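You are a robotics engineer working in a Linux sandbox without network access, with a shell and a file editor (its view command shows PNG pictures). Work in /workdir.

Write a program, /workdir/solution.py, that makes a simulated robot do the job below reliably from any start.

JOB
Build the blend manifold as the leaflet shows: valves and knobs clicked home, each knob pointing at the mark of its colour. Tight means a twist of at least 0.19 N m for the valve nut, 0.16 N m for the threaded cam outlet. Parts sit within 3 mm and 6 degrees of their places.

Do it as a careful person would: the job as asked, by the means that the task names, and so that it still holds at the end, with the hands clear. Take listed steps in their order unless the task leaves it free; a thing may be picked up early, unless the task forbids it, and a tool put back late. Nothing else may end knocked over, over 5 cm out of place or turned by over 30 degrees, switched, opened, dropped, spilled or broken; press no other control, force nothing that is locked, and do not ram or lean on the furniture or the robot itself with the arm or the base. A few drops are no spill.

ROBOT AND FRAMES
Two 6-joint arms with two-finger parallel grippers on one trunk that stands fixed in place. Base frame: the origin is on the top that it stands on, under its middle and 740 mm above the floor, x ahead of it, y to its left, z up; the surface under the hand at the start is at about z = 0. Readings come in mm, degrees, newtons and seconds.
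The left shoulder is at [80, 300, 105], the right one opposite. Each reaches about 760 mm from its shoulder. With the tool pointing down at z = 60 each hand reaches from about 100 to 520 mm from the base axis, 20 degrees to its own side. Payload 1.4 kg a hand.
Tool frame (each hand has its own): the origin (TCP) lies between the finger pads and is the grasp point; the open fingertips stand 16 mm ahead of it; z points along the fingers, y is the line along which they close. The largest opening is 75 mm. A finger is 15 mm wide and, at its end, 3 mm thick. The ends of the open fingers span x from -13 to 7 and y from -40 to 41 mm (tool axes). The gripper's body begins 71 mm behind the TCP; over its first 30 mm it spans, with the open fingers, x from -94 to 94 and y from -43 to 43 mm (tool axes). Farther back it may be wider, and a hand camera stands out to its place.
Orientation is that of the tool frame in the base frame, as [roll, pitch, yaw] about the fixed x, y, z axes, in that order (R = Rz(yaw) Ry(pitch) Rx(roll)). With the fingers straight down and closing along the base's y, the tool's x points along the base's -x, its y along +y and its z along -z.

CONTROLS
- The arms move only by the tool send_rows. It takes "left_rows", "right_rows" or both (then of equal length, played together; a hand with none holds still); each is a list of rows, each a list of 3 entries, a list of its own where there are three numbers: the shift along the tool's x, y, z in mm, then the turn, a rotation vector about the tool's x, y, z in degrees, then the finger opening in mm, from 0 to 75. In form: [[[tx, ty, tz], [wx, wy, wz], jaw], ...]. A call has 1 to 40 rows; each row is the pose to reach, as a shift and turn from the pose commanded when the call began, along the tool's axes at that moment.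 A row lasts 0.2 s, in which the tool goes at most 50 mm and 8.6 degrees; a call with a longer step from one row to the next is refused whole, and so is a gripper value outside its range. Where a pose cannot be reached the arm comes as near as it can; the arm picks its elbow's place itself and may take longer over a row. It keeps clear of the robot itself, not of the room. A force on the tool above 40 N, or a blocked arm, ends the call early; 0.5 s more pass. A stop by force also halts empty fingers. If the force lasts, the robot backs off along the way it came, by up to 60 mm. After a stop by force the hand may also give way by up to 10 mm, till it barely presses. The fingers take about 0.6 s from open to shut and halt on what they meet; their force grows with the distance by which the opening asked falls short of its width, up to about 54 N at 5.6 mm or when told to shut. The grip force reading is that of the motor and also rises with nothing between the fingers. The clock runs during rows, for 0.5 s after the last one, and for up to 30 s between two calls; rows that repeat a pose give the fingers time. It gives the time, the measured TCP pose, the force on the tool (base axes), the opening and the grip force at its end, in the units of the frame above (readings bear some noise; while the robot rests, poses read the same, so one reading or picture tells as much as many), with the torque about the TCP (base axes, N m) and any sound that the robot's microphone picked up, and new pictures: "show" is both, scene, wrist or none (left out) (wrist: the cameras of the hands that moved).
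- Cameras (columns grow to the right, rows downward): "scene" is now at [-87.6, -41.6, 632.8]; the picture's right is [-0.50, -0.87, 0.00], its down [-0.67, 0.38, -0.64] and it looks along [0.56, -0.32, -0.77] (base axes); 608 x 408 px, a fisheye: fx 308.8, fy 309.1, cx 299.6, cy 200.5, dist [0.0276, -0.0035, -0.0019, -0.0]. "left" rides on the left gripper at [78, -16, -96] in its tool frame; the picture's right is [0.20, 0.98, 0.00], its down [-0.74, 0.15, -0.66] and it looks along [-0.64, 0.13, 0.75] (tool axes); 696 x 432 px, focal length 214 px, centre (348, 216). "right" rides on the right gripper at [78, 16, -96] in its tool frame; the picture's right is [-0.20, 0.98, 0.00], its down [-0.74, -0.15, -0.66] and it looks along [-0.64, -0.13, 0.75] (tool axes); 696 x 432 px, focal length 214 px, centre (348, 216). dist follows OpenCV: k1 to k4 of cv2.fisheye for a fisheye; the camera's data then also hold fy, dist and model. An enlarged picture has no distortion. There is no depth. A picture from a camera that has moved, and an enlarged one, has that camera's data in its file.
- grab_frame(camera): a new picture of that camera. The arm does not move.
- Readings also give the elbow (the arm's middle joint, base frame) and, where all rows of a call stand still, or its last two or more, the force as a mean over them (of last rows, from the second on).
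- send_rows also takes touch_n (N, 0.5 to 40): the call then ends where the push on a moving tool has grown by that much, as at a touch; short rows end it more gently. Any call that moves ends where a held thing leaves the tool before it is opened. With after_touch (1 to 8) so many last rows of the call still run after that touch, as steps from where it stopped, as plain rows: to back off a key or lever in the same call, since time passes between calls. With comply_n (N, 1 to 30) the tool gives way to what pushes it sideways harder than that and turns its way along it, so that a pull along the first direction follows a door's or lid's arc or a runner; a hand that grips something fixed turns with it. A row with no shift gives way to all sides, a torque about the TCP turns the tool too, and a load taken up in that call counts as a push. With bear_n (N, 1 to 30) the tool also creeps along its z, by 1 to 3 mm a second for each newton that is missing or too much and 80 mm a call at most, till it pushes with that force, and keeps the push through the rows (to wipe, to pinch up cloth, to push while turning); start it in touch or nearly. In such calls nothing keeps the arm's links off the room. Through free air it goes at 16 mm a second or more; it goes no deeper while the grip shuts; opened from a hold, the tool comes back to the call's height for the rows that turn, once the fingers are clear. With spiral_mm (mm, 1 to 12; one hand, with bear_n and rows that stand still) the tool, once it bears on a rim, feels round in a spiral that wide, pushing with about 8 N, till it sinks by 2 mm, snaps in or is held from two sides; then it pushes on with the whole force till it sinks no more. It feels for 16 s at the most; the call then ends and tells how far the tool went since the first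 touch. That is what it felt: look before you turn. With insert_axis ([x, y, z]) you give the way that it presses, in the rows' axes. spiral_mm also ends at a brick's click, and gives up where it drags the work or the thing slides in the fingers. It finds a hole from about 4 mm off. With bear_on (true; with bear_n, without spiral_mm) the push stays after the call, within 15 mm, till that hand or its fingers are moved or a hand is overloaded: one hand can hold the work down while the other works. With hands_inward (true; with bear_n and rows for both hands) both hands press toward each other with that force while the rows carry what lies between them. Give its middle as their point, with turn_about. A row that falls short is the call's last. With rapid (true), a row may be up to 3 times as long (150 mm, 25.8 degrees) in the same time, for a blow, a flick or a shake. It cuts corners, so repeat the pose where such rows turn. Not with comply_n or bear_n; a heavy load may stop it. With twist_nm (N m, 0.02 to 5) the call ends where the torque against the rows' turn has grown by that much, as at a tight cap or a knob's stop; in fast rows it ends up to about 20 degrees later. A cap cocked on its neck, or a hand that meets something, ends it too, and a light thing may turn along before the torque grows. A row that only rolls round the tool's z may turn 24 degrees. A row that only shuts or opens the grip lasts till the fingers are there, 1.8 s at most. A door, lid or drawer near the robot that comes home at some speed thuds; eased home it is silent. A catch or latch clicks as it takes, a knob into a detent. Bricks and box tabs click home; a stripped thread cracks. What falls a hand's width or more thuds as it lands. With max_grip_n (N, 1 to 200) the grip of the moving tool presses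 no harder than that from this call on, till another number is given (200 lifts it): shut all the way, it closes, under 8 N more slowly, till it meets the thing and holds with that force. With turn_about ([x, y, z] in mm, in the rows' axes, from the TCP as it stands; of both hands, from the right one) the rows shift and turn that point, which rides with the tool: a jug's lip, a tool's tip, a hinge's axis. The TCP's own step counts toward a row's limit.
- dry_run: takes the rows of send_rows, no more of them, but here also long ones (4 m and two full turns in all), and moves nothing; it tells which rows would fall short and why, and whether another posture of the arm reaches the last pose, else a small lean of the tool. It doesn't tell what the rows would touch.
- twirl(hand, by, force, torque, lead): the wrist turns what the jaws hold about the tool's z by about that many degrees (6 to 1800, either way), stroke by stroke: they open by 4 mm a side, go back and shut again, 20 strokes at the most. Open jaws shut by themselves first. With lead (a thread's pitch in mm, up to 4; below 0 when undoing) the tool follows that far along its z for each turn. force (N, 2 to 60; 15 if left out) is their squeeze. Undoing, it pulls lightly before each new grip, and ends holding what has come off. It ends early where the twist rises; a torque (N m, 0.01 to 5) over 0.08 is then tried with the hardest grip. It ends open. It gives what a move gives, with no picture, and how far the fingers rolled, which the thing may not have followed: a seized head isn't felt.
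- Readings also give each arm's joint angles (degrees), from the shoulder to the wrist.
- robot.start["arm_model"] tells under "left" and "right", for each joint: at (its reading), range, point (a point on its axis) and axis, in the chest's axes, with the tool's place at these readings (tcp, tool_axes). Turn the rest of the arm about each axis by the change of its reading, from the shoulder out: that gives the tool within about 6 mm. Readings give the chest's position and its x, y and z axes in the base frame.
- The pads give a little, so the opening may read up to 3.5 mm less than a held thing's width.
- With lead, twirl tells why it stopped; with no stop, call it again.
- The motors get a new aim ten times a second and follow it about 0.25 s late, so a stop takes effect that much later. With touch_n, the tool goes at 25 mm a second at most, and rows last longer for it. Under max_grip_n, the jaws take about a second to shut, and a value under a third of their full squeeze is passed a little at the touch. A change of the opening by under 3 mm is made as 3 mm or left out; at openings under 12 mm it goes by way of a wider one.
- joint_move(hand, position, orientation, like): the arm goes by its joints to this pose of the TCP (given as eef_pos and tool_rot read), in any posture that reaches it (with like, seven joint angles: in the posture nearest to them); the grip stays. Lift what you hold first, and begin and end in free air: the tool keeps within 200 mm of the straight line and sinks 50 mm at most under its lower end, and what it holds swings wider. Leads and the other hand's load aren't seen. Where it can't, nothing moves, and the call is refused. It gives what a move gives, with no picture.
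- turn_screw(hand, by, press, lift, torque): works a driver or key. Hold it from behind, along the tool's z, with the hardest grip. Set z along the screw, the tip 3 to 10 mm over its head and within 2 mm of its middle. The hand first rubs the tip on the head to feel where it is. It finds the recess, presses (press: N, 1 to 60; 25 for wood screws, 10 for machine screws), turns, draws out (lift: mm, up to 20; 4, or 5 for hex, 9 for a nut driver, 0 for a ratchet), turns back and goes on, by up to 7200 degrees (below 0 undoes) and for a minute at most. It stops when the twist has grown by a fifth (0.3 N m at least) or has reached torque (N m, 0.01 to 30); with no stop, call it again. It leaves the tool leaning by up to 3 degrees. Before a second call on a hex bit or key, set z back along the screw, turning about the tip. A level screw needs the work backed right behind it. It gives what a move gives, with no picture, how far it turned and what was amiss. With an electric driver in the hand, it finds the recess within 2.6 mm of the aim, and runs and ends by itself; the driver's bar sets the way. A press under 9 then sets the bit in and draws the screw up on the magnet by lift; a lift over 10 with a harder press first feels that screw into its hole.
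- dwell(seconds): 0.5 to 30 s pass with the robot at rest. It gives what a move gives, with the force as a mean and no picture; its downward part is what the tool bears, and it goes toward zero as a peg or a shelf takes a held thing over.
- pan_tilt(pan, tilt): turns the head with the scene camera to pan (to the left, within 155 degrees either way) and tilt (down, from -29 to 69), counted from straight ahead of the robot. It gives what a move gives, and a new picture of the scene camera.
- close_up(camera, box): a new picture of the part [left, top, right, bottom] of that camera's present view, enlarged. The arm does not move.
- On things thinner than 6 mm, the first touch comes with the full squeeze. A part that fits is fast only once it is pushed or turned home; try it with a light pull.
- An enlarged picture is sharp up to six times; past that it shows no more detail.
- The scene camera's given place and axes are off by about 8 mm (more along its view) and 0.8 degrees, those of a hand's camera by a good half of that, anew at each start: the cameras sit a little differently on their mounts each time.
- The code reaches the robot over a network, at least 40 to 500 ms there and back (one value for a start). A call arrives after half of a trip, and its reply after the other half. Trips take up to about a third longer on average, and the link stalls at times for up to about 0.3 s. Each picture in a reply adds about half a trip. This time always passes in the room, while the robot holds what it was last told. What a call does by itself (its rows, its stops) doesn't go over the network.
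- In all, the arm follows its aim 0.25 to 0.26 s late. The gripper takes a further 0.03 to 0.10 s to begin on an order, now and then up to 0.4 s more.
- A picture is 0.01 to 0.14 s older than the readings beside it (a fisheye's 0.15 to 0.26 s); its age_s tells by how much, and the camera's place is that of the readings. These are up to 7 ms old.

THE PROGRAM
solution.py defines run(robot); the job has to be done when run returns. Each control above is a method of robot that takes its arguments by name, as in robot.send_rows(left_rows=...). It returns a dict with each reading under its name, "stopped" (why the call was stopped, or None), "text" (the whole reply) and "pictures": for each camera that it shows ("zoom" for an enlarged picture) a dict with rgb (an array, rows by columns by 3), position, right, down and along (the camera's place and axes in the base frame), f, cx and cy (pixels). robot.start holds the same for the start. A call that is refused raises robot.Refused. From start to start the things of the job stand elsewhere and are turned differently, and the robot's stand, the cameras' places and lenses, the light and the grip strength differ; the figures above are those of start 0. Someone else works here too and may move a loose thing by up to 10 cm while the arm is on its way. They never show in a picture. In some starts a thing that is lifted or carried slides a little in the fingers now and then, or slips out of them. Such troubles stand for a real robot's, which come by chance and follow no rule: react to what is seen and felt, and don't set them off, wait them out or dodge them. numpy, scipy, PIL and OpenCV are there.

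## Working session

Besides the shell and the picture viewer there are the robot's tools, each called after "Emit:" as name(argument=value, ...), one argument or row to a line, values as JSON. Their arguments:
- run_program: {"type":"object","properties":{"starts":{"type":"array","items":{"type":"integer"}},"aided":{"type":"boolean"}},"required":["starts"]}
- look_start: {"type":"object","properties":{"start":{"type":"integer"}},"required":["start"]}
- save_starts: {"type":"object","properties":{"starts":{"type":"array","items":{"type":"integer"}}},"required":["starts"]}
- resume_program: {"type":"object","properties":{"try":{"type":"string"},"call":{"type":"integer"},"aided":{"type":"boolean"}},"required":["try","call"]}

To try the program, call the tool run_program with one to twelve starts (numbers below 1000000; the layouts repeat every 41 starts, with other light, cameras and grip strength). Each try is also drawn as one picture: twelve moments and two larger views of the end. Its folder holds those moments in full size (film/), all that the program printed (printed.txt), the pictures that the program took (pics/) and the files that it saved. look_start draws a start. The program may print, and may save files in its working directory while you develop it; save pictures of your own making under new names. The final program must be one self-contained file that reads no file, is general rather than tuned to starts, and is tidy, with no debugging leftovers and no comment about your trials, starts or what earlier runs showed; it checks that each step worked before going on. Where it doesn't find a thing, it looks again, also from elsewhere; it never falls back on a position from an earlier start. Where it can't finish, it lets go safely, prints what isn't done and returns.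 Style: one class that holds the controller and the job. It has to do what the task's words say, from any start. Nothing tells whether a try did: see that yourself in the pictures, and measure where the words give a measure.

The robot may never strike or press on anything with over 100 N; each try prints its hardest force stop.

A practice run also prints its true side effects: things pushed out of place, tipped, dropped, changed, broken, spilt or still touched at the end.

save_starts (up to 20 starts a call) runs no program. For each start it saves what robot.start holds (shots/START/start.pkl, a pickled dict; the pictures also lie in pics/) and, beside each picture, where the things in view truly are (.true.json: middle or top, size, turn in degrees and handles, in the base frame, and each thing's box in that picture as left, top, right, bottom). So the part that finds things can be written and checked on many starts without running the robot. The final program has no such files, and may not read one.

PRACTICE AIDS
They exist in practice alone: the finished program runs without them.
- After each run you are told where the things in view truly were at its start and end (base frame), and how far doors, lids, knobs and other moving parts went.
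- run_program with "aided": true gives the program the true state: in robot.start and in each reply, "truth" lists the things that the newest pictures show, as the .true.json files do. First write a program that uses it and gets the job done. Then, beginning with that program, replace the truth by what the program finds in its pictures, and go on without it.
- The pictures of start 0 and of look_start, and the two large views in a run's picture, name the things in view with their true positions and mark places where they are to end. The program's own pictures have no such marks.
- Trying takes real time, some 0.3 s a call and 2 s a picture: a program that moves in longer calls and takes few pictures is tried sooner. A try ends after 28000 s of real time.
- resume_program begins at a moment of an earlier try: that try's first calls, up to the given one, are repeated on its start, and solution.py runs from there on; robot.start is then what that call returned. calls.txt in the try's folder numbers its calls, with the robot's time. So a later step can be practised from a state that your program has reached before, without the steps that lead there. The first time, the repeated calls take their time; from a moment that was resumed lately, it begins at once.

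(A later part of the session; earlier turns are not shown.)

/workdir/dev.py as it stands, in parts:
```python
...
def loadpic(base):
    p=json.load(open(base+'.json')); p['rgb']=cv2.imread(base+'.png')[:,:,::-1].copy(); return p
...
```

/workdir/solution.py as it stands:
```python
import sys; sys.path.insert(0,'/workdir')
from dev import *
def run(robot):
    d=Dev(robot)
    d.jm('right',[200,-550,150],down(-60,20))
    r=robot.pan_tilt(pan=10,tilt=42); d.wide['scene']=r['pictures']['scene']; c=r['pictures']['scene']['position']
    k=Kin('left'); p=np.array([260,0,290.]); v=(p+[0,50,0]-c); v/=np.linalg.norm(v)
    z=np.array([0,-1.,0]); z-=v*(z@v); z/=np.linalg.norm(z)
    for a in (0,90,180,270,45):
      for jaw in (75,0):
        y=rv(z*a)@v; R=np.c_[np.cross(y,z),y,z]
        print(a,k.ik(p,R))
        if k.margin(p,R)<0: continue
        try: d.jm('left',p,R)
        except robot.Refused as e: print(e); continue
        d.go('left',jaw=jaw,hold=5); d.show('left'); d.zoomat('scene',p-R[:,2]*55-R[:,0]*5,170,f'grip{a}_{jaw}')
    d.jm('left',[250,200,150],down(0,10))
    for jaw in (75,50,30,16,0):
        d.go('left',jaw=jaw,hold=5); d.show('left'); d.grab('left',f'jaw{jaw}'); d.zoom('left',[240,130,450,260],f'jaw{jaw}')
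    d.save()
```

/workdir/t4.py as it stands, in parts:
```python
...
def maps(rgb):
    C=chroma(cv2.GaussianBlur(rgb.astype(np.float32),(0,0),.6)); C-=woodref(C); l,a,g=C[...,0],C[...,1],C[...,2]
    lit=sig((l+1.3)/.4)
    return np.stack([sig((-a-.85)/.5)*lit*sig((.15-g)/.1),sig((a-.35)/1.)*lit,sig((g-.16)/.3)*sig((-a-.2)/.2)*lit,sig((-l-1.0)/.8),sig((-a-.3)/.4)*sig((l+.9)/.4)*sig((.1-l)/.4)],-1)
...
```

View /workdir/m1.png

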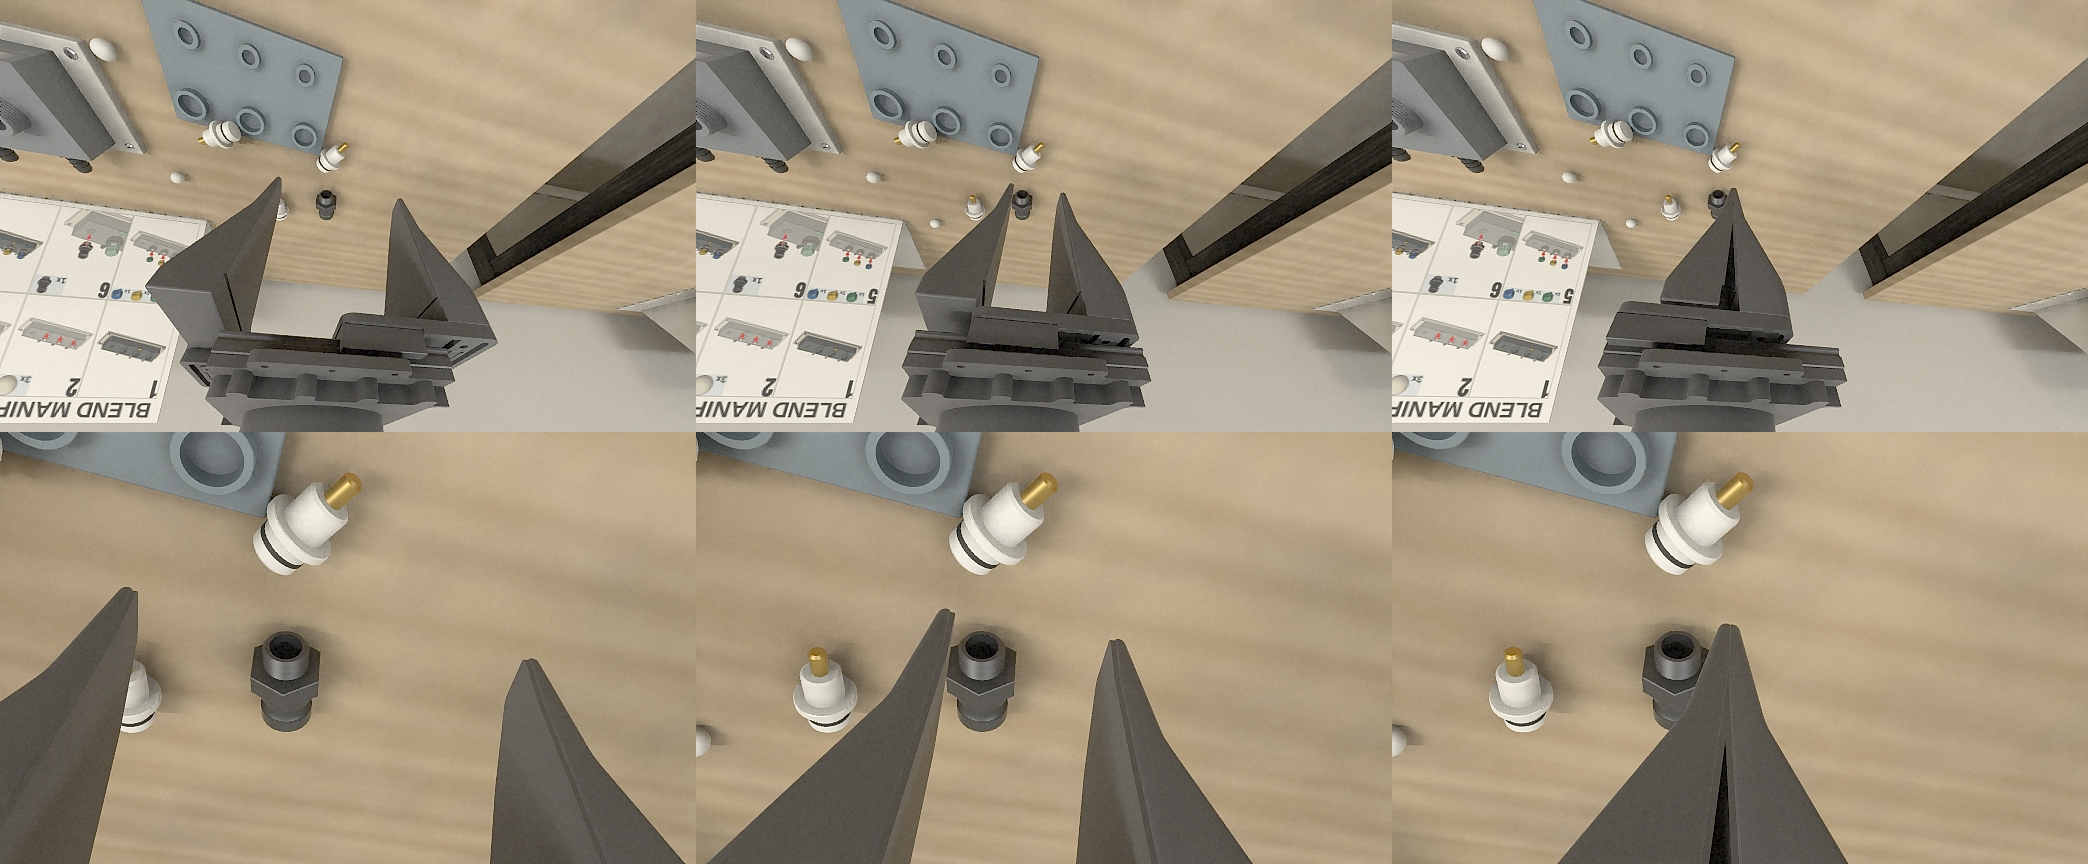

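```bash
cd /workdir
cat > p1.py <<'EOF'
"""Builds the blend manifold: check balls, valves, nuts, knobs and the outlet.

Lengths are in mm, angles in degrees, poses are 4 x 4 matrices in the base frame.
"""
import heapq
from types import SimpleNamespace as Record

import cv2
import numpy as np
from scipy.optimize import least_squares
from scipy.spatial.transform import Rotation

# ---------------------------------------------------------------- geometry

UP = np.array([0.0, 0.0, 1.0])


def frame(place=(0, 0, 0), turn=(0, 0, 0)):
    """The pose with this origin and rotation vector."""
    pose = np.eye(4)
    pose[:3, :3] = cv2.Rodrigues(np.radians(np.array(turn, float)))[0]
    pose[:3, 3] = place
    return pose


def spun(angle):
    return frame(turn=(0, 0, angle))


def inverse(pose):
    result = np.eye(4)
    result[:3, :3] = pose[:3, :3].T
    result[:3, 3] = -pose[:3, 3] @ pose[:3, :3]
    return result


def offset(pose):
    """Origin and rotation vector of a pose, as six numbers."""
    return np.r_[pose[:3, 3], np.degrees(Rotation.from_matrix(pose[:3, :3]).as_rotvec())]


def carried(pose, points):
    return np.asarray(points, float) @ pose[:3, :3].T + pose[:3, 3]


def shifted(pose, shift):
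    result = pose.copy()
    result[..., :3, 3] += shift
    return result


def nudged(pose, step):
    """The pose after a shift and a turn about its own origin, both along the base axes."""
    result = frame(turn=step[3:]) @ pose
    result[:3, 3] = pose[:3, 3] + step[:3]
    return result


def lying(place, heading, tilt=90):
    """Pose of a part whose axis leans by tilt toward heading."""
    return frame(place, (0, 0, heading)) @ frame(turn=(0, tilt, 0))


def tilt_of(pose):
    return np.degrees(np.arccos(np.clip(pose[2, 2], -1, 1)))


def heading_of(vector):
    return np.degrees(np.arctan2(vector[1], vector[0]))


def wrapped(angle):
    return (angle + 180) % 360 - 180


def distance(a, b):
    return float(np.linalg.norm(np.asarray(a) - b))


# ---------------------------------------------------------------- the arms

HANDS = ("left", "right")
SIDE = {"left": -1, "right": 1}
SHOULDER = {"left": np.array([60.0, 300.0, 105.0]), "right": np.array([60.0, -300.0, 105.0])}
JOINT_RANGE = np.array([[-148, 173], [-88, 118], [2, 175], [-88, 88], [2, 178], [-118, 118]], float)
LINKS = np.array([[0, 0, 0], [20, 0, 0], [0, 0, 264], [-60, 0, 245], [0, 0, 73.9], [0, 0, 0], [44.1, 0, 166.3]])
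LINK_MASS = (1.3, 1.0, 0.45, 0.4, 0.55)
SAG = np.array([0, 0.08, 0.1, 0.4, -0.3, 0])


def link_frames(hand, joints):
    """Poses of the six links and of the tool at these joint angles."""
    side = SIDE[hand]
    turns = ((0, 0, side * joints[0]), (0, joints[1], 0), (0, joints[2], 0), (0, joints[3], 0),
             (side * (joints[4] - 90), 0, 0), (0, 0, side * joints[5]), (0, 0, 0))
    pose, frames = frame(SHOULDER[hand]), []
    for link, turn in zip(LINKS, turns):
        pose = pose @ frame(link, turn)
        frames.append(pose)
    return frames


def tool_pose(hand, joints):
    return link_frames(hand, joints)[-1]


def joints_for(hand, poses):
    """Joint angles for one tool pose or a stack of them; NaN where the arm is too short."""
    side, axes = SIDE[hand], poses[..., :3, :3]
    wrist = poses[..., :3, 3] - axes @ LINKS[6] - SHOULDER[hand]
    swing = np.arctan2(wrist[..., 1], wrist[..., 0])
    cos, sin = np.cos(swing)[..., None], np.sin(swing)[..., None]
    ahead = cos * axes[..., 0, :] + sin * axes[..., 1, :]
    across = cos * axes[..., 1, :] - sin * axes[..., 0, :]
    pitch = np.arctan2(ahead[..., 2], axes[..., 2, 2]) % (2 * np.pi)
    x = np.hypot(wrist[..., 0], wrist[..., 1]) - LINKS[1, 0] - LINKS[4, 2] * np.sin(pitch)
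    z = wrist[..., 2] - LINKS[4, 2] * np.cos(pitch)
    upper, fore = LINKS[2, 2], np.linalg.norm(LINKS[3])
    with np.errstate(invalid="ignore"):
        bend = np.arccos((x * x + z * z - upper ** 2 - fore ** 2) / (2 * upper * fore))
    shoulder = np.arctan2(x, z) - np.arctan2(fore * np.sin(bend), upper + fore * np.cos(bend))
    elbow = bend + np.arctan2(-LINKS[3, 0], LINKS[3, 2])
    return np.degrees(np.stack([side * swing, shoulder, elbow, pitch - shoulder - elbow,
                                np.pi / 2 - side * np.arcsin(np.clip(across[..., 2], -1, 1)),
                                side * np.arctan2(across[..., 0], across[..., 1])], -1))


def joint_room(joints):
    """Degrees left to the nearest joint stop; a nearly straight elbow counts as one."""
    room = np.minimum(joints - JOINT_RANGE[:, 0], JOINT_RANGE[:, 1] - joints).min(-1)
    return np.nan_to_num(np.minimum(room, (joints[..., 2] - 22) / 2), nan=-99)


def weight_torque(hand, joints):
    """Torque of the arm's own weight about each joint, in N m."""
    frames = link_frames(hand, joints)
    origins = np.array([pose[:3, 3] for pose in frames])
    centres = np.array([(origins[1] + origins[2]) / 2, (origins[2] + origins[3]) / 2, (origins[3] + origins[4]) / 2,
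                        origins[4] + 20 * frames[5][:3, 2], origins[5] + 75 * frames[5][:3, 2]])
    torque = np.zeros(6)
    for joint in range(1, 5):
        axis = frames[joint][:3, 1] if joint < 4 else SIDE[hand] * frames[joint][:3, 0]
        lever = np.array(LINK_MASS[joint - 1:]) @ (centres[joint - 1:] - origins[joint])
        torque[joint] = 9.81e-3 * (lever[0] * axis[1] - lever[1] * axis[0])
    return torque


# ---------------------------------------------------------------- shapes

def circle(radius, z, centre=(0, 0), count=32):
    angle = np.arange(count) * 2 * np.pi / count
    return np.c_[centre[0] + radius * np.cos(angle), centre[1] + radius * np.sin(angle), np.full(count, float(z))]


def piece(colour, points, is_round=False):
    """A convex solid: the hull of its points, bounded by a box or by a cylinder along z."""
    points = np.array(points, float)
    low, high = points.min(0), points.max(0)
    return Record(colour=colour, points=points, is_round=is_round, centre=(low + high) / 2, half=(high - low) / 2)


def lathe(colour, *profile, centre=(0, 0)):
    """A convex solid of revolution from (radius, z) pairs."""
    return piece(colour, np.vstack([circle(radius, z, centre) for radius, z in profile]), True)


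def block(colour, xs, ys, zs):
    return piece(colour, [(x, y, z) for x in xs for y in ys for z in zs])


def prism(colour, outline, zs):
    return piece(colour, [(x, y, z) for x, y in outline for z in zs])


def shape(solids, prints=(), **sizes):
    """Solids, and prints: flat patches (colour, corners) that face along the shape's z."""
    return Record(solids=list(solids), prints=[Record(colour=c, points=np.array(p, float)) for c, p in prints],
                  points=np.vstack([solid.points for solid in solids]), **sizes)


def knob_shape(colour):
    return shape([lathe(colour, (15.3, -9.5), (15.3, 8.5), (14.3, 9.5)),
                  prism(colour, [(25, 0), (11, 7), (11, -7)], (-9.5, 9.5))],
                 [("white", [(0, -1.2, 9.7), (20, -1.2, 9.7), (20, 1.2, 9.7), (0, 1.2, 9.7)])])


COLOURS = ("blue", "yellow", "green")
BALL_ANGLES = np.radians(np.arange(-84, 85, 12))
PARTS = {
    "ball": shape([lathe("white", *zip(8 * np.cos(BALL_ANGLES), 8 * np.sin(BALL_ANGLES)))]),
    "valve": shape([lathe("white", (8.7, -22.5), (9.9, -21.3), (9.9, -9.5)),
                    lathe("white", (14, -9.5), (14, -5.5)),
                    lathe("white", (8.7, -5.5), (8.7, 9.5), (7.7, 10.5)),
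                    lathe("brass", (4, 10.5), (4, 21.5), (3, 22.5))]),
    "nut": shape([lathe("black", (20.4, -9), (20.4, 8.3), (19.8, 9))], [("any", circle(9.2, 9))]),
    "outlet": shape([lathe("black", (8.8, -25), (10, -23.5), (10, -13)),
                     piece("black", np.vstack([circle(17, z, count=6) for z in (-13, -1)]), True),
                     lathe("black", (11.8, -1), (11.8, 7)),
                     lathe("black", (9.5, 7), (9.5, 17)),
                     lathe("black", (11.8, 17), (11.8, 23.5), (10.5, 25))]),
    **{colour: knob_shape(colour) for colour in COLOURS},
}

# The manifold's frame lies on the table; x points away from the marks, y toward the blue bore.
BLOCK_TOP, BOSS_TOP = 50.0, 65.0
BORES = (112.5, 37.5, -37.5)
OUTLET_HOLE = -110.2
MANIFOLD = shape(
    [block("grey", (-45.1, 45.1), (-142.9, 152.3), (4, BLOCK_TOP)), block("plate", (-56, 56), (-168, 178), (0, 5))]
    + [lathe("grey", (15.5, BLOCK_TOP), (15.5, BOSS_TOP), centre=(0, y)) for y in BORES]
    + [block("black", (45, 78), (y - 7, y + 7), (18, 34)) for y in BORES],
    [("grey", [(x, y, BLOCK_TOP) for x, y in ((-45.1, -142.9), (45.1, -142.9), (45.1, 152.3), (-45.1, 152.3))])]
    + [(colour, [(-24.5, y, BLOCK_TOP), (-42.9, y + 15.4, BLOCK_TOP), (-42.9, y - 15.4, BLOCK_TOP)])
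       for colour, y in zip(COLOURS, BORES)]
    + [("hole", circle(10.37, BOSS_TOP - 1.2, (0, y))) for y in BORES]
    + [("hole", circle(10.26, BLOCK_TOP, (0, OUTLET_HOLE)))])
BOARD = shape([block("board", (-52, 52), (-78, 78), (0, 9))]
              + [lathe("board", (radius, 9), (radius, top), centre=(x, y))
                 for x, radius, top in ((26, 15, 17), (-24, 10, 14)) for y in (-52, 0, 52)])
EOF
cat > p2.py <<'EOF'


# ---------------------------------------------------------------- pictures

def log_colours(rgb):
    """Brightness, warmth and greenness of each pixel, on a log scale."""
    red, green, blue = cv2.split(np.log(rgb + 4))
    return np.dstack([(red + green + blue) / 3, red - blue, green - (red + blue) / 2])


def wood_colour(rgb):
    """The table's colour in a picture; all other colours are judged against it."""
    pixels = log_colours(cv2.blur(rgb.astype(np.float32), (3, 3)))[::3, ::3].reshape(-1, 3)
    light, warm, green = pixels.T
    pixels = pixels[(warm > 0.28) & (warm < 0.9) & (green > 0) & (green < 0.16) & (light > 3.8)]
    if len(pixels) < 800:
        return None
    return np.median(pixels[pixels[:, 1] > np.percentile(pixels[:, 1], 85) - 0.12], 0)


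def above(value, level, width):
    return np.clip(0.5 + (value - level) / width, 0, 1)


def colour_maps(rgb, wood):
    """How much each pixel looks like each material, from 0 to 1."""
    light, warm, green = cv2.split(log_colours(rgb) - wood.astype(np.float32))
    is_wood = ((abs(warm) < 0.1) & (abs(green) < 0.06)).astype(np.float32)
    height, width = light.shape
    total, weight = (cv2.resize(cv2.GaussianBlur(cv2.resize(m, (width // 8, height // 8), interpolation=cv2.INTER_AREA),
                                                 (0, 0), 6), (width, height)) for m in (light * is_wood, is_wood))
    light = light - total / (weight + 0.08)
    lit = above(light, -1.5, 0.4)
    plain = above(-abs(green + 0.04), -0.14, 0.1)
    black = above(-light - 1.5 * warm, 0.85, 0.4) * above(-light, 0.2, 0.2)
    return {
        "wood": above(-abs(warm), -0.17, 0.12) * plain * above(light, -0.9, 0.3),
        "white": above(-abs(warm + 0.36), -0.17, 0.12) * plain * above(light - 1.5 * np.maximum(-0.4 - warm, 0), -0.15, 0.3),
        "black": np.maximum(black * above(warm, -0.5, 0.12) * plain, above(-light, 1.15, 0.3)),
        "hole": above(-light, 1.0, 0.8),
        "grey": above(-warm, 0.3, 0.4) * above(light, -0.95, 0.4) * above(-light, -0.15, 0.4) * above(warm, -0.9, 0.2),
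        "board": above(-abs(warm + 0.7), -0.13, 0.08) * above(-abs(green), -0.1, 0.06) * lit,
        "brass": above(warm + 2 * green, 0.35, 0.4) * above(warm, 0.1, 0.2) * lit,
        "blue": above(-warm, 0.9, 0.4) * above(-green, -0.15, 0.1) * lit,
        "yellow": above(warm + 2 * green, 0.9, 0.8) * above(green, 0.12, 0.1) * lit,
        "green": above(green, 0.17, 0.25) * above(-warm, 0.1, 0.2) * lit,
    }


def make_view(picture, camera, wood):
    """A picture with its camera's pose, its colour maps and an empty mask of hidden pixels."""
    rgb = cv2.GaussianBlur(picture["rgb"].astype(np.float32), (0, 0), 0.8)
    return Record(rgb=rgb, maps=colour_maps(rgb, wood), camera=camera, f=picture["f"],
                  middle=np.array([picture["cx"], picture["cy"]]) - 0.5, hidden=np.zeros(rgb.shape[:2], np.uint8))


def given_camera(picture):
    pose = frame(picture["position"])
    pose[:3, :3] = Rotation.from_matrix(np.c_[picture["right"], picture["down"], picture["along"]]).as_matrix()
    return pose


def pixels_of(view, points):
    """Where points given in the camera's frame show in the picture."""
    return view.middle + view.f * points[..., :2] / np.maximum(points[..., 2:], 4)


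def project(view, points):
    return pixels_of(view, carried(inverse(view.camera), points))


def on_plane(view, pixels, height):
    """The points at this height that show at these pixels."""
    flat = (np.asarray(pixels, float) - view.middle) / view.f
    rays = np.concatenate([flat, np.ones(flat.shape[:-1] + (1,))], -1) @ view.camera[:3, :3].T
    eye = view.camera[:3, 3]
    return eye + rays * ((height - eye[2]) / np.minimum(rays[..., 2:], -1e-3))


def visible(view, pixels, hidden):
    height, width = hidden.shape
    inside = (pixels > 2).all(-1) & (pixels < (width - 3, height - 3)).all(-1)
    index = np.clip(pixels, 0, (width - 1, height - 1)).astype(int)
    return inside & (hidden[index[..., 1], index[..., 0]] == 0)


def fill_hull(image, pixels, value):
    corners = cv2.convexHull((np.clip(pixels, -2e4, 2e4) * 16).astype(np.int32))
    cv2.fillConvexPoly(image, corners, value, cv2.LINE_8, 4)


def cover(view, mask, solids, pose, margin):
    """Marks the pixels of these solids, grown by a margin in mm."""
    into_camera = inverse(view.camera) @ pose
    for solid in solids:
        points = carried(into_camera, solid.points)
        if points[:, 2].min() < 5:
            ahead, behind = points[points[:, 2] >= 5], points[points[:, 2] < 5]
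            share = (ahead[:, None, 2:] - 5) / (ahead[:, None, 2:] - behind[None, :, 2:])
            points = np.vstack([ahead, (ahead[:, None] + share * (behind[None] - ahead[:, None])).reshape(-1, 3)])
        if len(points):
            fill_hull(mask, pixels_of(view, (points[:, None] + circle(margin, 0, count=6)).reshape(-1, 3)), 1)


def outline(view, model, pose, with_solids=True):
    """Points on the model's visible edges: place, outward direction in the picture, and colour."""
    into_camera = inverse(view.camera) @ pose
    eye = inverse(into_camera)[:3, 3]
    solids = model.solids if with_solids else []
    prints = [patch for patch in model.prints if steepness(eye, patch) > (0.7 if patch.colour == "hole" else 0.2)]
    found, hulls = [], []
    for item in solids + prints:
        pixels = pixels_of(view, carried(into_camera, item.points))
        order = cv2.convexHull(pixels.astype(np.float32), returnPoints=False)[:, 0]
        order = np.r_[order, order[0]]
        steps = np.diff(pixels[order], axis=0)
        normals = np.c_[steps[:, 1], -steps[:, 0]] / (np.linalg.norm(steps, axis=1, keepdims=True) + 1e-9)
        run = np.r_[0, np.cumsum(np.linalg.norm(np.diff(item.points[order], axis=0), axis=1))]
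        stations = (np.arange(count := int(np.clip(run[-1] / 1.5, 30, 120))) + 0.5) * run[-1] / count
        points = np.stack([np.interp(stations, run, item.points[order, axis]) for axis in range(3)], 1)
        found.append((points, normals[np.searchsorted(run, stations) - 1], item.colour))
        hulls.append((normals, (normals * pixels[order[:-1]]).sum(1)))
    edges = []
    for number, (points, normals, colour) in enumerate(found):
        keep = np.ones(len(points), bool)
        if number < len(solids):
            beyond = pixels_of(view, carried(into_camera, points)) + 1.5 * normals
            for other, (sides, levels) in enumerate(hulls[:len(solids)]):
                if other != number:
                    keep &= (beyond @ sides.T - levels).max(1) > 0
        edges.append((points[keep], normals[keep], np.full(keep.sum(), colour, "U8")))
    if not edges:
        return np.zeros((0, 3)), np.zeros((0, 2)), np.zeros(0, "U8")
    return tuple(np.concatenate(column) for column in zip(*edges))


def steepness(eye, patch):
    sight = eye - patch.points.mean(0)
    return sight[2] / np.linalg.norm(sight)


def find_edges(view, hidden, pixels, normals, colours, reach, sharp):
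    """How far along each normal the picture's edge lies, and whether there is one."""
    steps = np.arange(-reach - 2, reach + 2.01, 0.5)
    grid = (pixels[:, None] + steps[:, None] * normals[:, None]).astype(np.float32)
    match = np.zeros(grid.shape[:2], np.float32)
    for colour in set(colours) - {"any"}:
        rows = colours == colour
        match[rows] = cv2.remap(view.maps[colour], grid[rows], None, cv2.INTER_LINEAR)
    strength = match[:, :-6] - match[:, 6:]
    if sharp:
        rgb = cv2.remap(view.rgb, grid, None, cv2.INTER_CUBIC)
        contrast = np.linalg.norm(rgb[:, :-6] - rgb[:, 6:], axis=2) / (0.45 * np.linalg.norm(rgb, axis=2).mean(1, keepdims=True) + 10)
        plausible = (colours == "any") | (match[:, :len(steps) // 2].max(1) > 0.35)
        strength = contrast * plausible[:, None]
    steps = steps[3:-3]
    best = np.clip(np.argmax(strength * np.exp(-0.4 * (steps / reach) ** 2), 1), 1, len(steps) - 2)
    before, peak, after = (strength[np.arange(len(best)), best + k] for k in (-1, 0, 1))
    shift = steps[best] + 0.25 * np.clip((before - after) / np.minimum(before - 2 * peak + after, -1e-6), -2, 2)
    seen = visible(view, pixels, hidden)
    return shift, seen & (peak > 0.22) & visible(view, pixels + shift[:, None] * normals, hidden), seen


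def fit_edges(views, model, pose, spread, reaches=(3, 1.5, 0.8, 0.5, 0.5), with_solids=True, pivot=None):
    """Fits a model's pose to edges in the views, given as (view, hidden mask) pairs.

    The spread is the doubt about the first pose, as shifts and turns about the pivot along the base axes.
    The result's support is the share of the visible outline that lies on edges.
    """
    pivot = pose[:3, 3] if pivot is None else pivot
    prior, total = np.diag(1 / np.array(spread, float) ** 2), np.zeros(6)
    information, hits, looked = np.zeros((6, 6)), 0, 0
    for reach in reaches:
        rows, gaps, widths, looked = [], [], [], 0
        for view, hidden in views:
            points, normals, colours = outline(view, model, pose, with_solids)
            world = carried(pose, points)
            local = carried(inverse(view.camera), world)
            ahead = (local[:, 2] > 15) & visible(view, pixels_of(view, local), hidden)
            if ahead.sum() < 5:
                continue
            world, local, normals, colours = world[ahead], local[ahead], normals[ahead], colours[ahead]
            scale = view.f / local[:, 2]
            window = max(2.0, round(reach * np.median(scale)))
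            shift, good, seen = find_edges(view, hidden, pixels_of(view, local), normals, colours, window, reach < 1)
            across = np.c_[normals, -(normals * local[:, :2]).sum(1) / local[:, 2]] @ view.camera[:3, :3].T
            rows.append(np.c_[across, np.radians(np.cross(world - pivot - total[:3], across))][good])
            gaps.append((shift / scale)[good])
            widths.append((np.maximum(reach / 3, 0.45 / scale))[good])
            looked += seen.sum()
        if sum(map(len, gaps)) < 12:
            return Record(pose=pose, support=0.0, hits=0, information=np.zeros((6, 6)))
        rows, gaps, widths = np.vstack(rows), np.concatenate(gaps), np.concatenate(widths)
        step = np.zeros(6)
        for _ in range(5):
            weights = 0.25 / widths ** 2 / (1 + ((gaps - rows @ step) / widths) ** 2) ** 1.5
            information = rows.T @ (rows * weights[:, None])
            step = np.linalg.solve(information + prior, rows.T @ (gaps * weights) - prior @ total)
        about = frame(pivot + total[:3])
        pose = nudged(about, step) @ inverse(about) @ pose
        total += step
        hits = int((abs(gaps - rows @ step) < np.maximum(2 * widths, 0.55)).sum())
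    return Record(pose=pose, support=hits / looked, hits=hits, information=information)
EOF
cat > build.sh <<'EOF'
cd /workdir; cat p[0-9].py > blend.py
EOF
sh build.sh
cat > vt.py <<'EOF'
from blend import *
import pickle, json, glob
from dev import loadpic
np.set_printoptions(precision=2,suppress=True,linewidth=170)
def draw(view,items,solids=True,gamma=.7,scale=1):
    im=(np.clip((view.rgb/255.)**gamma,0,1)*255).astype(np.uint8)[:,:,::-1].copy()
    im[view.hidden>0]=(im[view.hidden>0]*.6+np.array([60,0,60])).astype(np.uint8)
    if scale!=1: im=cv2.resize(im,None,fx=scale,fy=scale,interpolation=cv2.INTER_CUBIC)
    for model,pose,col in items:
        P,N,C=outline(view,model,pose,solids and model is not MANIFOLD)
        for u in project(view,carried(pose,P)): cv2.circle(im,tuple(int(np.clip(v,-9999,9999)) for v in (u+.5)*scale),1,col,-1)
    return im
def tile(ims,out='m1.png',cols=3,width=None):
    h=max(i.shape[0] for i in ims); w=max(i.shape[1] for i in ims); rows=-(-len(ims)//cols); M=np.zeros((h*rows,w*cols,3),np.uint8)
    for k,i in enumerate(ims): M[k//cols*h:k//cols*h+i.shape[0],k%cols*w:k%cols*w+i.shape[1]]=i
    if width: M=cv2.resize(M,None,fx=width/M.shape[1],fy=width/M.shape[1],interpolation=cv2.INTER_AREA)
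    cv2.imwrite(out,M)
EOF
cat > t10.py <<'EOF'
from vt import *
ims=[]; data=[]
for run,n,kind,P,hd,tl in (('005',4,'valve',[304,201,14],130,90),('005',10,'valve',[304,201,14],130,90),('005',16,'valve',[411,132,14],-174,90),('005',22,'outlet',[391,203,14],97,96),('005',28,'outlet',[391,203,14],97,96),('006',4,'nut',[242,-505,9],0,0),('006',10,'green',[340,-527,9.5],165,0),('006',16,'green',[340,-527,9.5],165,0)):
    p=loadpic(f'runs/{run}_start0/pics/{n:03d}_zoom'); w=wood_colour(loadpic(glob.glob(f'runs/{run}_start0/pics/{n-1:03d}_*.png')[0][:-4])['rgb'])
    v=make_view(p,given_camera(p),w); m=PARTS[kind]; col=m.solids[0].colour; mask=v.maps[col]+(v.maps['brass'] if kind=='valve' else 0)>.5
    ys,xs=np.nonzero(mask); c=on_plane(v,[np.median(xs),np.median(ys)],P[2]); best=None
    for h in range(0,360,20):
      for sp in ((0,30) if kind=='outlet' else (0,)):
        f=fit_edges([(v,v.hidden)],m,lying(c,h,tl)@spun(sp),[10,10,10,10,10,30],(8,8,6,4,3,2,1.5,.8,.5,.5))
        if best is None or f.hits>best.hits: best=f
    print(kind,best.support,best.hits,best.pose[:3,3],tilt_of(best.pose),heading_of(best.pose[:3,2 if tl else 0])); ims.append(draw(v,[(m,best.pose,(0,0,255))])[:,80:560]); data.append((kind,v,best.pose))
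tile(ims,cols=4); pickle.dump(data,open('parts.pkl','wb'))
EOF
time python3 t10.py
```

```text
valve 0.8145161290322581 101 [309.09 198.32  11.57] 90.73886183572887 146.6666257891607
valve 0.8558558558558559 95 [301.57 192.44  13.34] 86.46982983007874 145.65454968312142
valve 0.8727272727272727 96 [412.91 125.7   14.39] 86.19002899238347 -174.21477413728937
outlet 0.6507936507936508 82 [393.2  196.69  11.5 ] 92.20197894628167 6.554354573419146
outlet 0.5911949685534591 94 [387.78 195.92   9.49] 91.34754850163165 7.886723400123011
nut 0.8013698630136986 117 [ 237.71 -510.17   14.6 ] 3.5696029334872206 2.728882404932976
green 0.823076923076923 107 [ 334.79 -537.32   15.57] 1.731469913462561 77.55507777792577
green 0.8740740740740741 118 [ 331.76 -528.03   15.69] 1.5100012630567572 77.34263393303009
real	0m4.478s
user	0m4.160s
sys	0m0.327s
```

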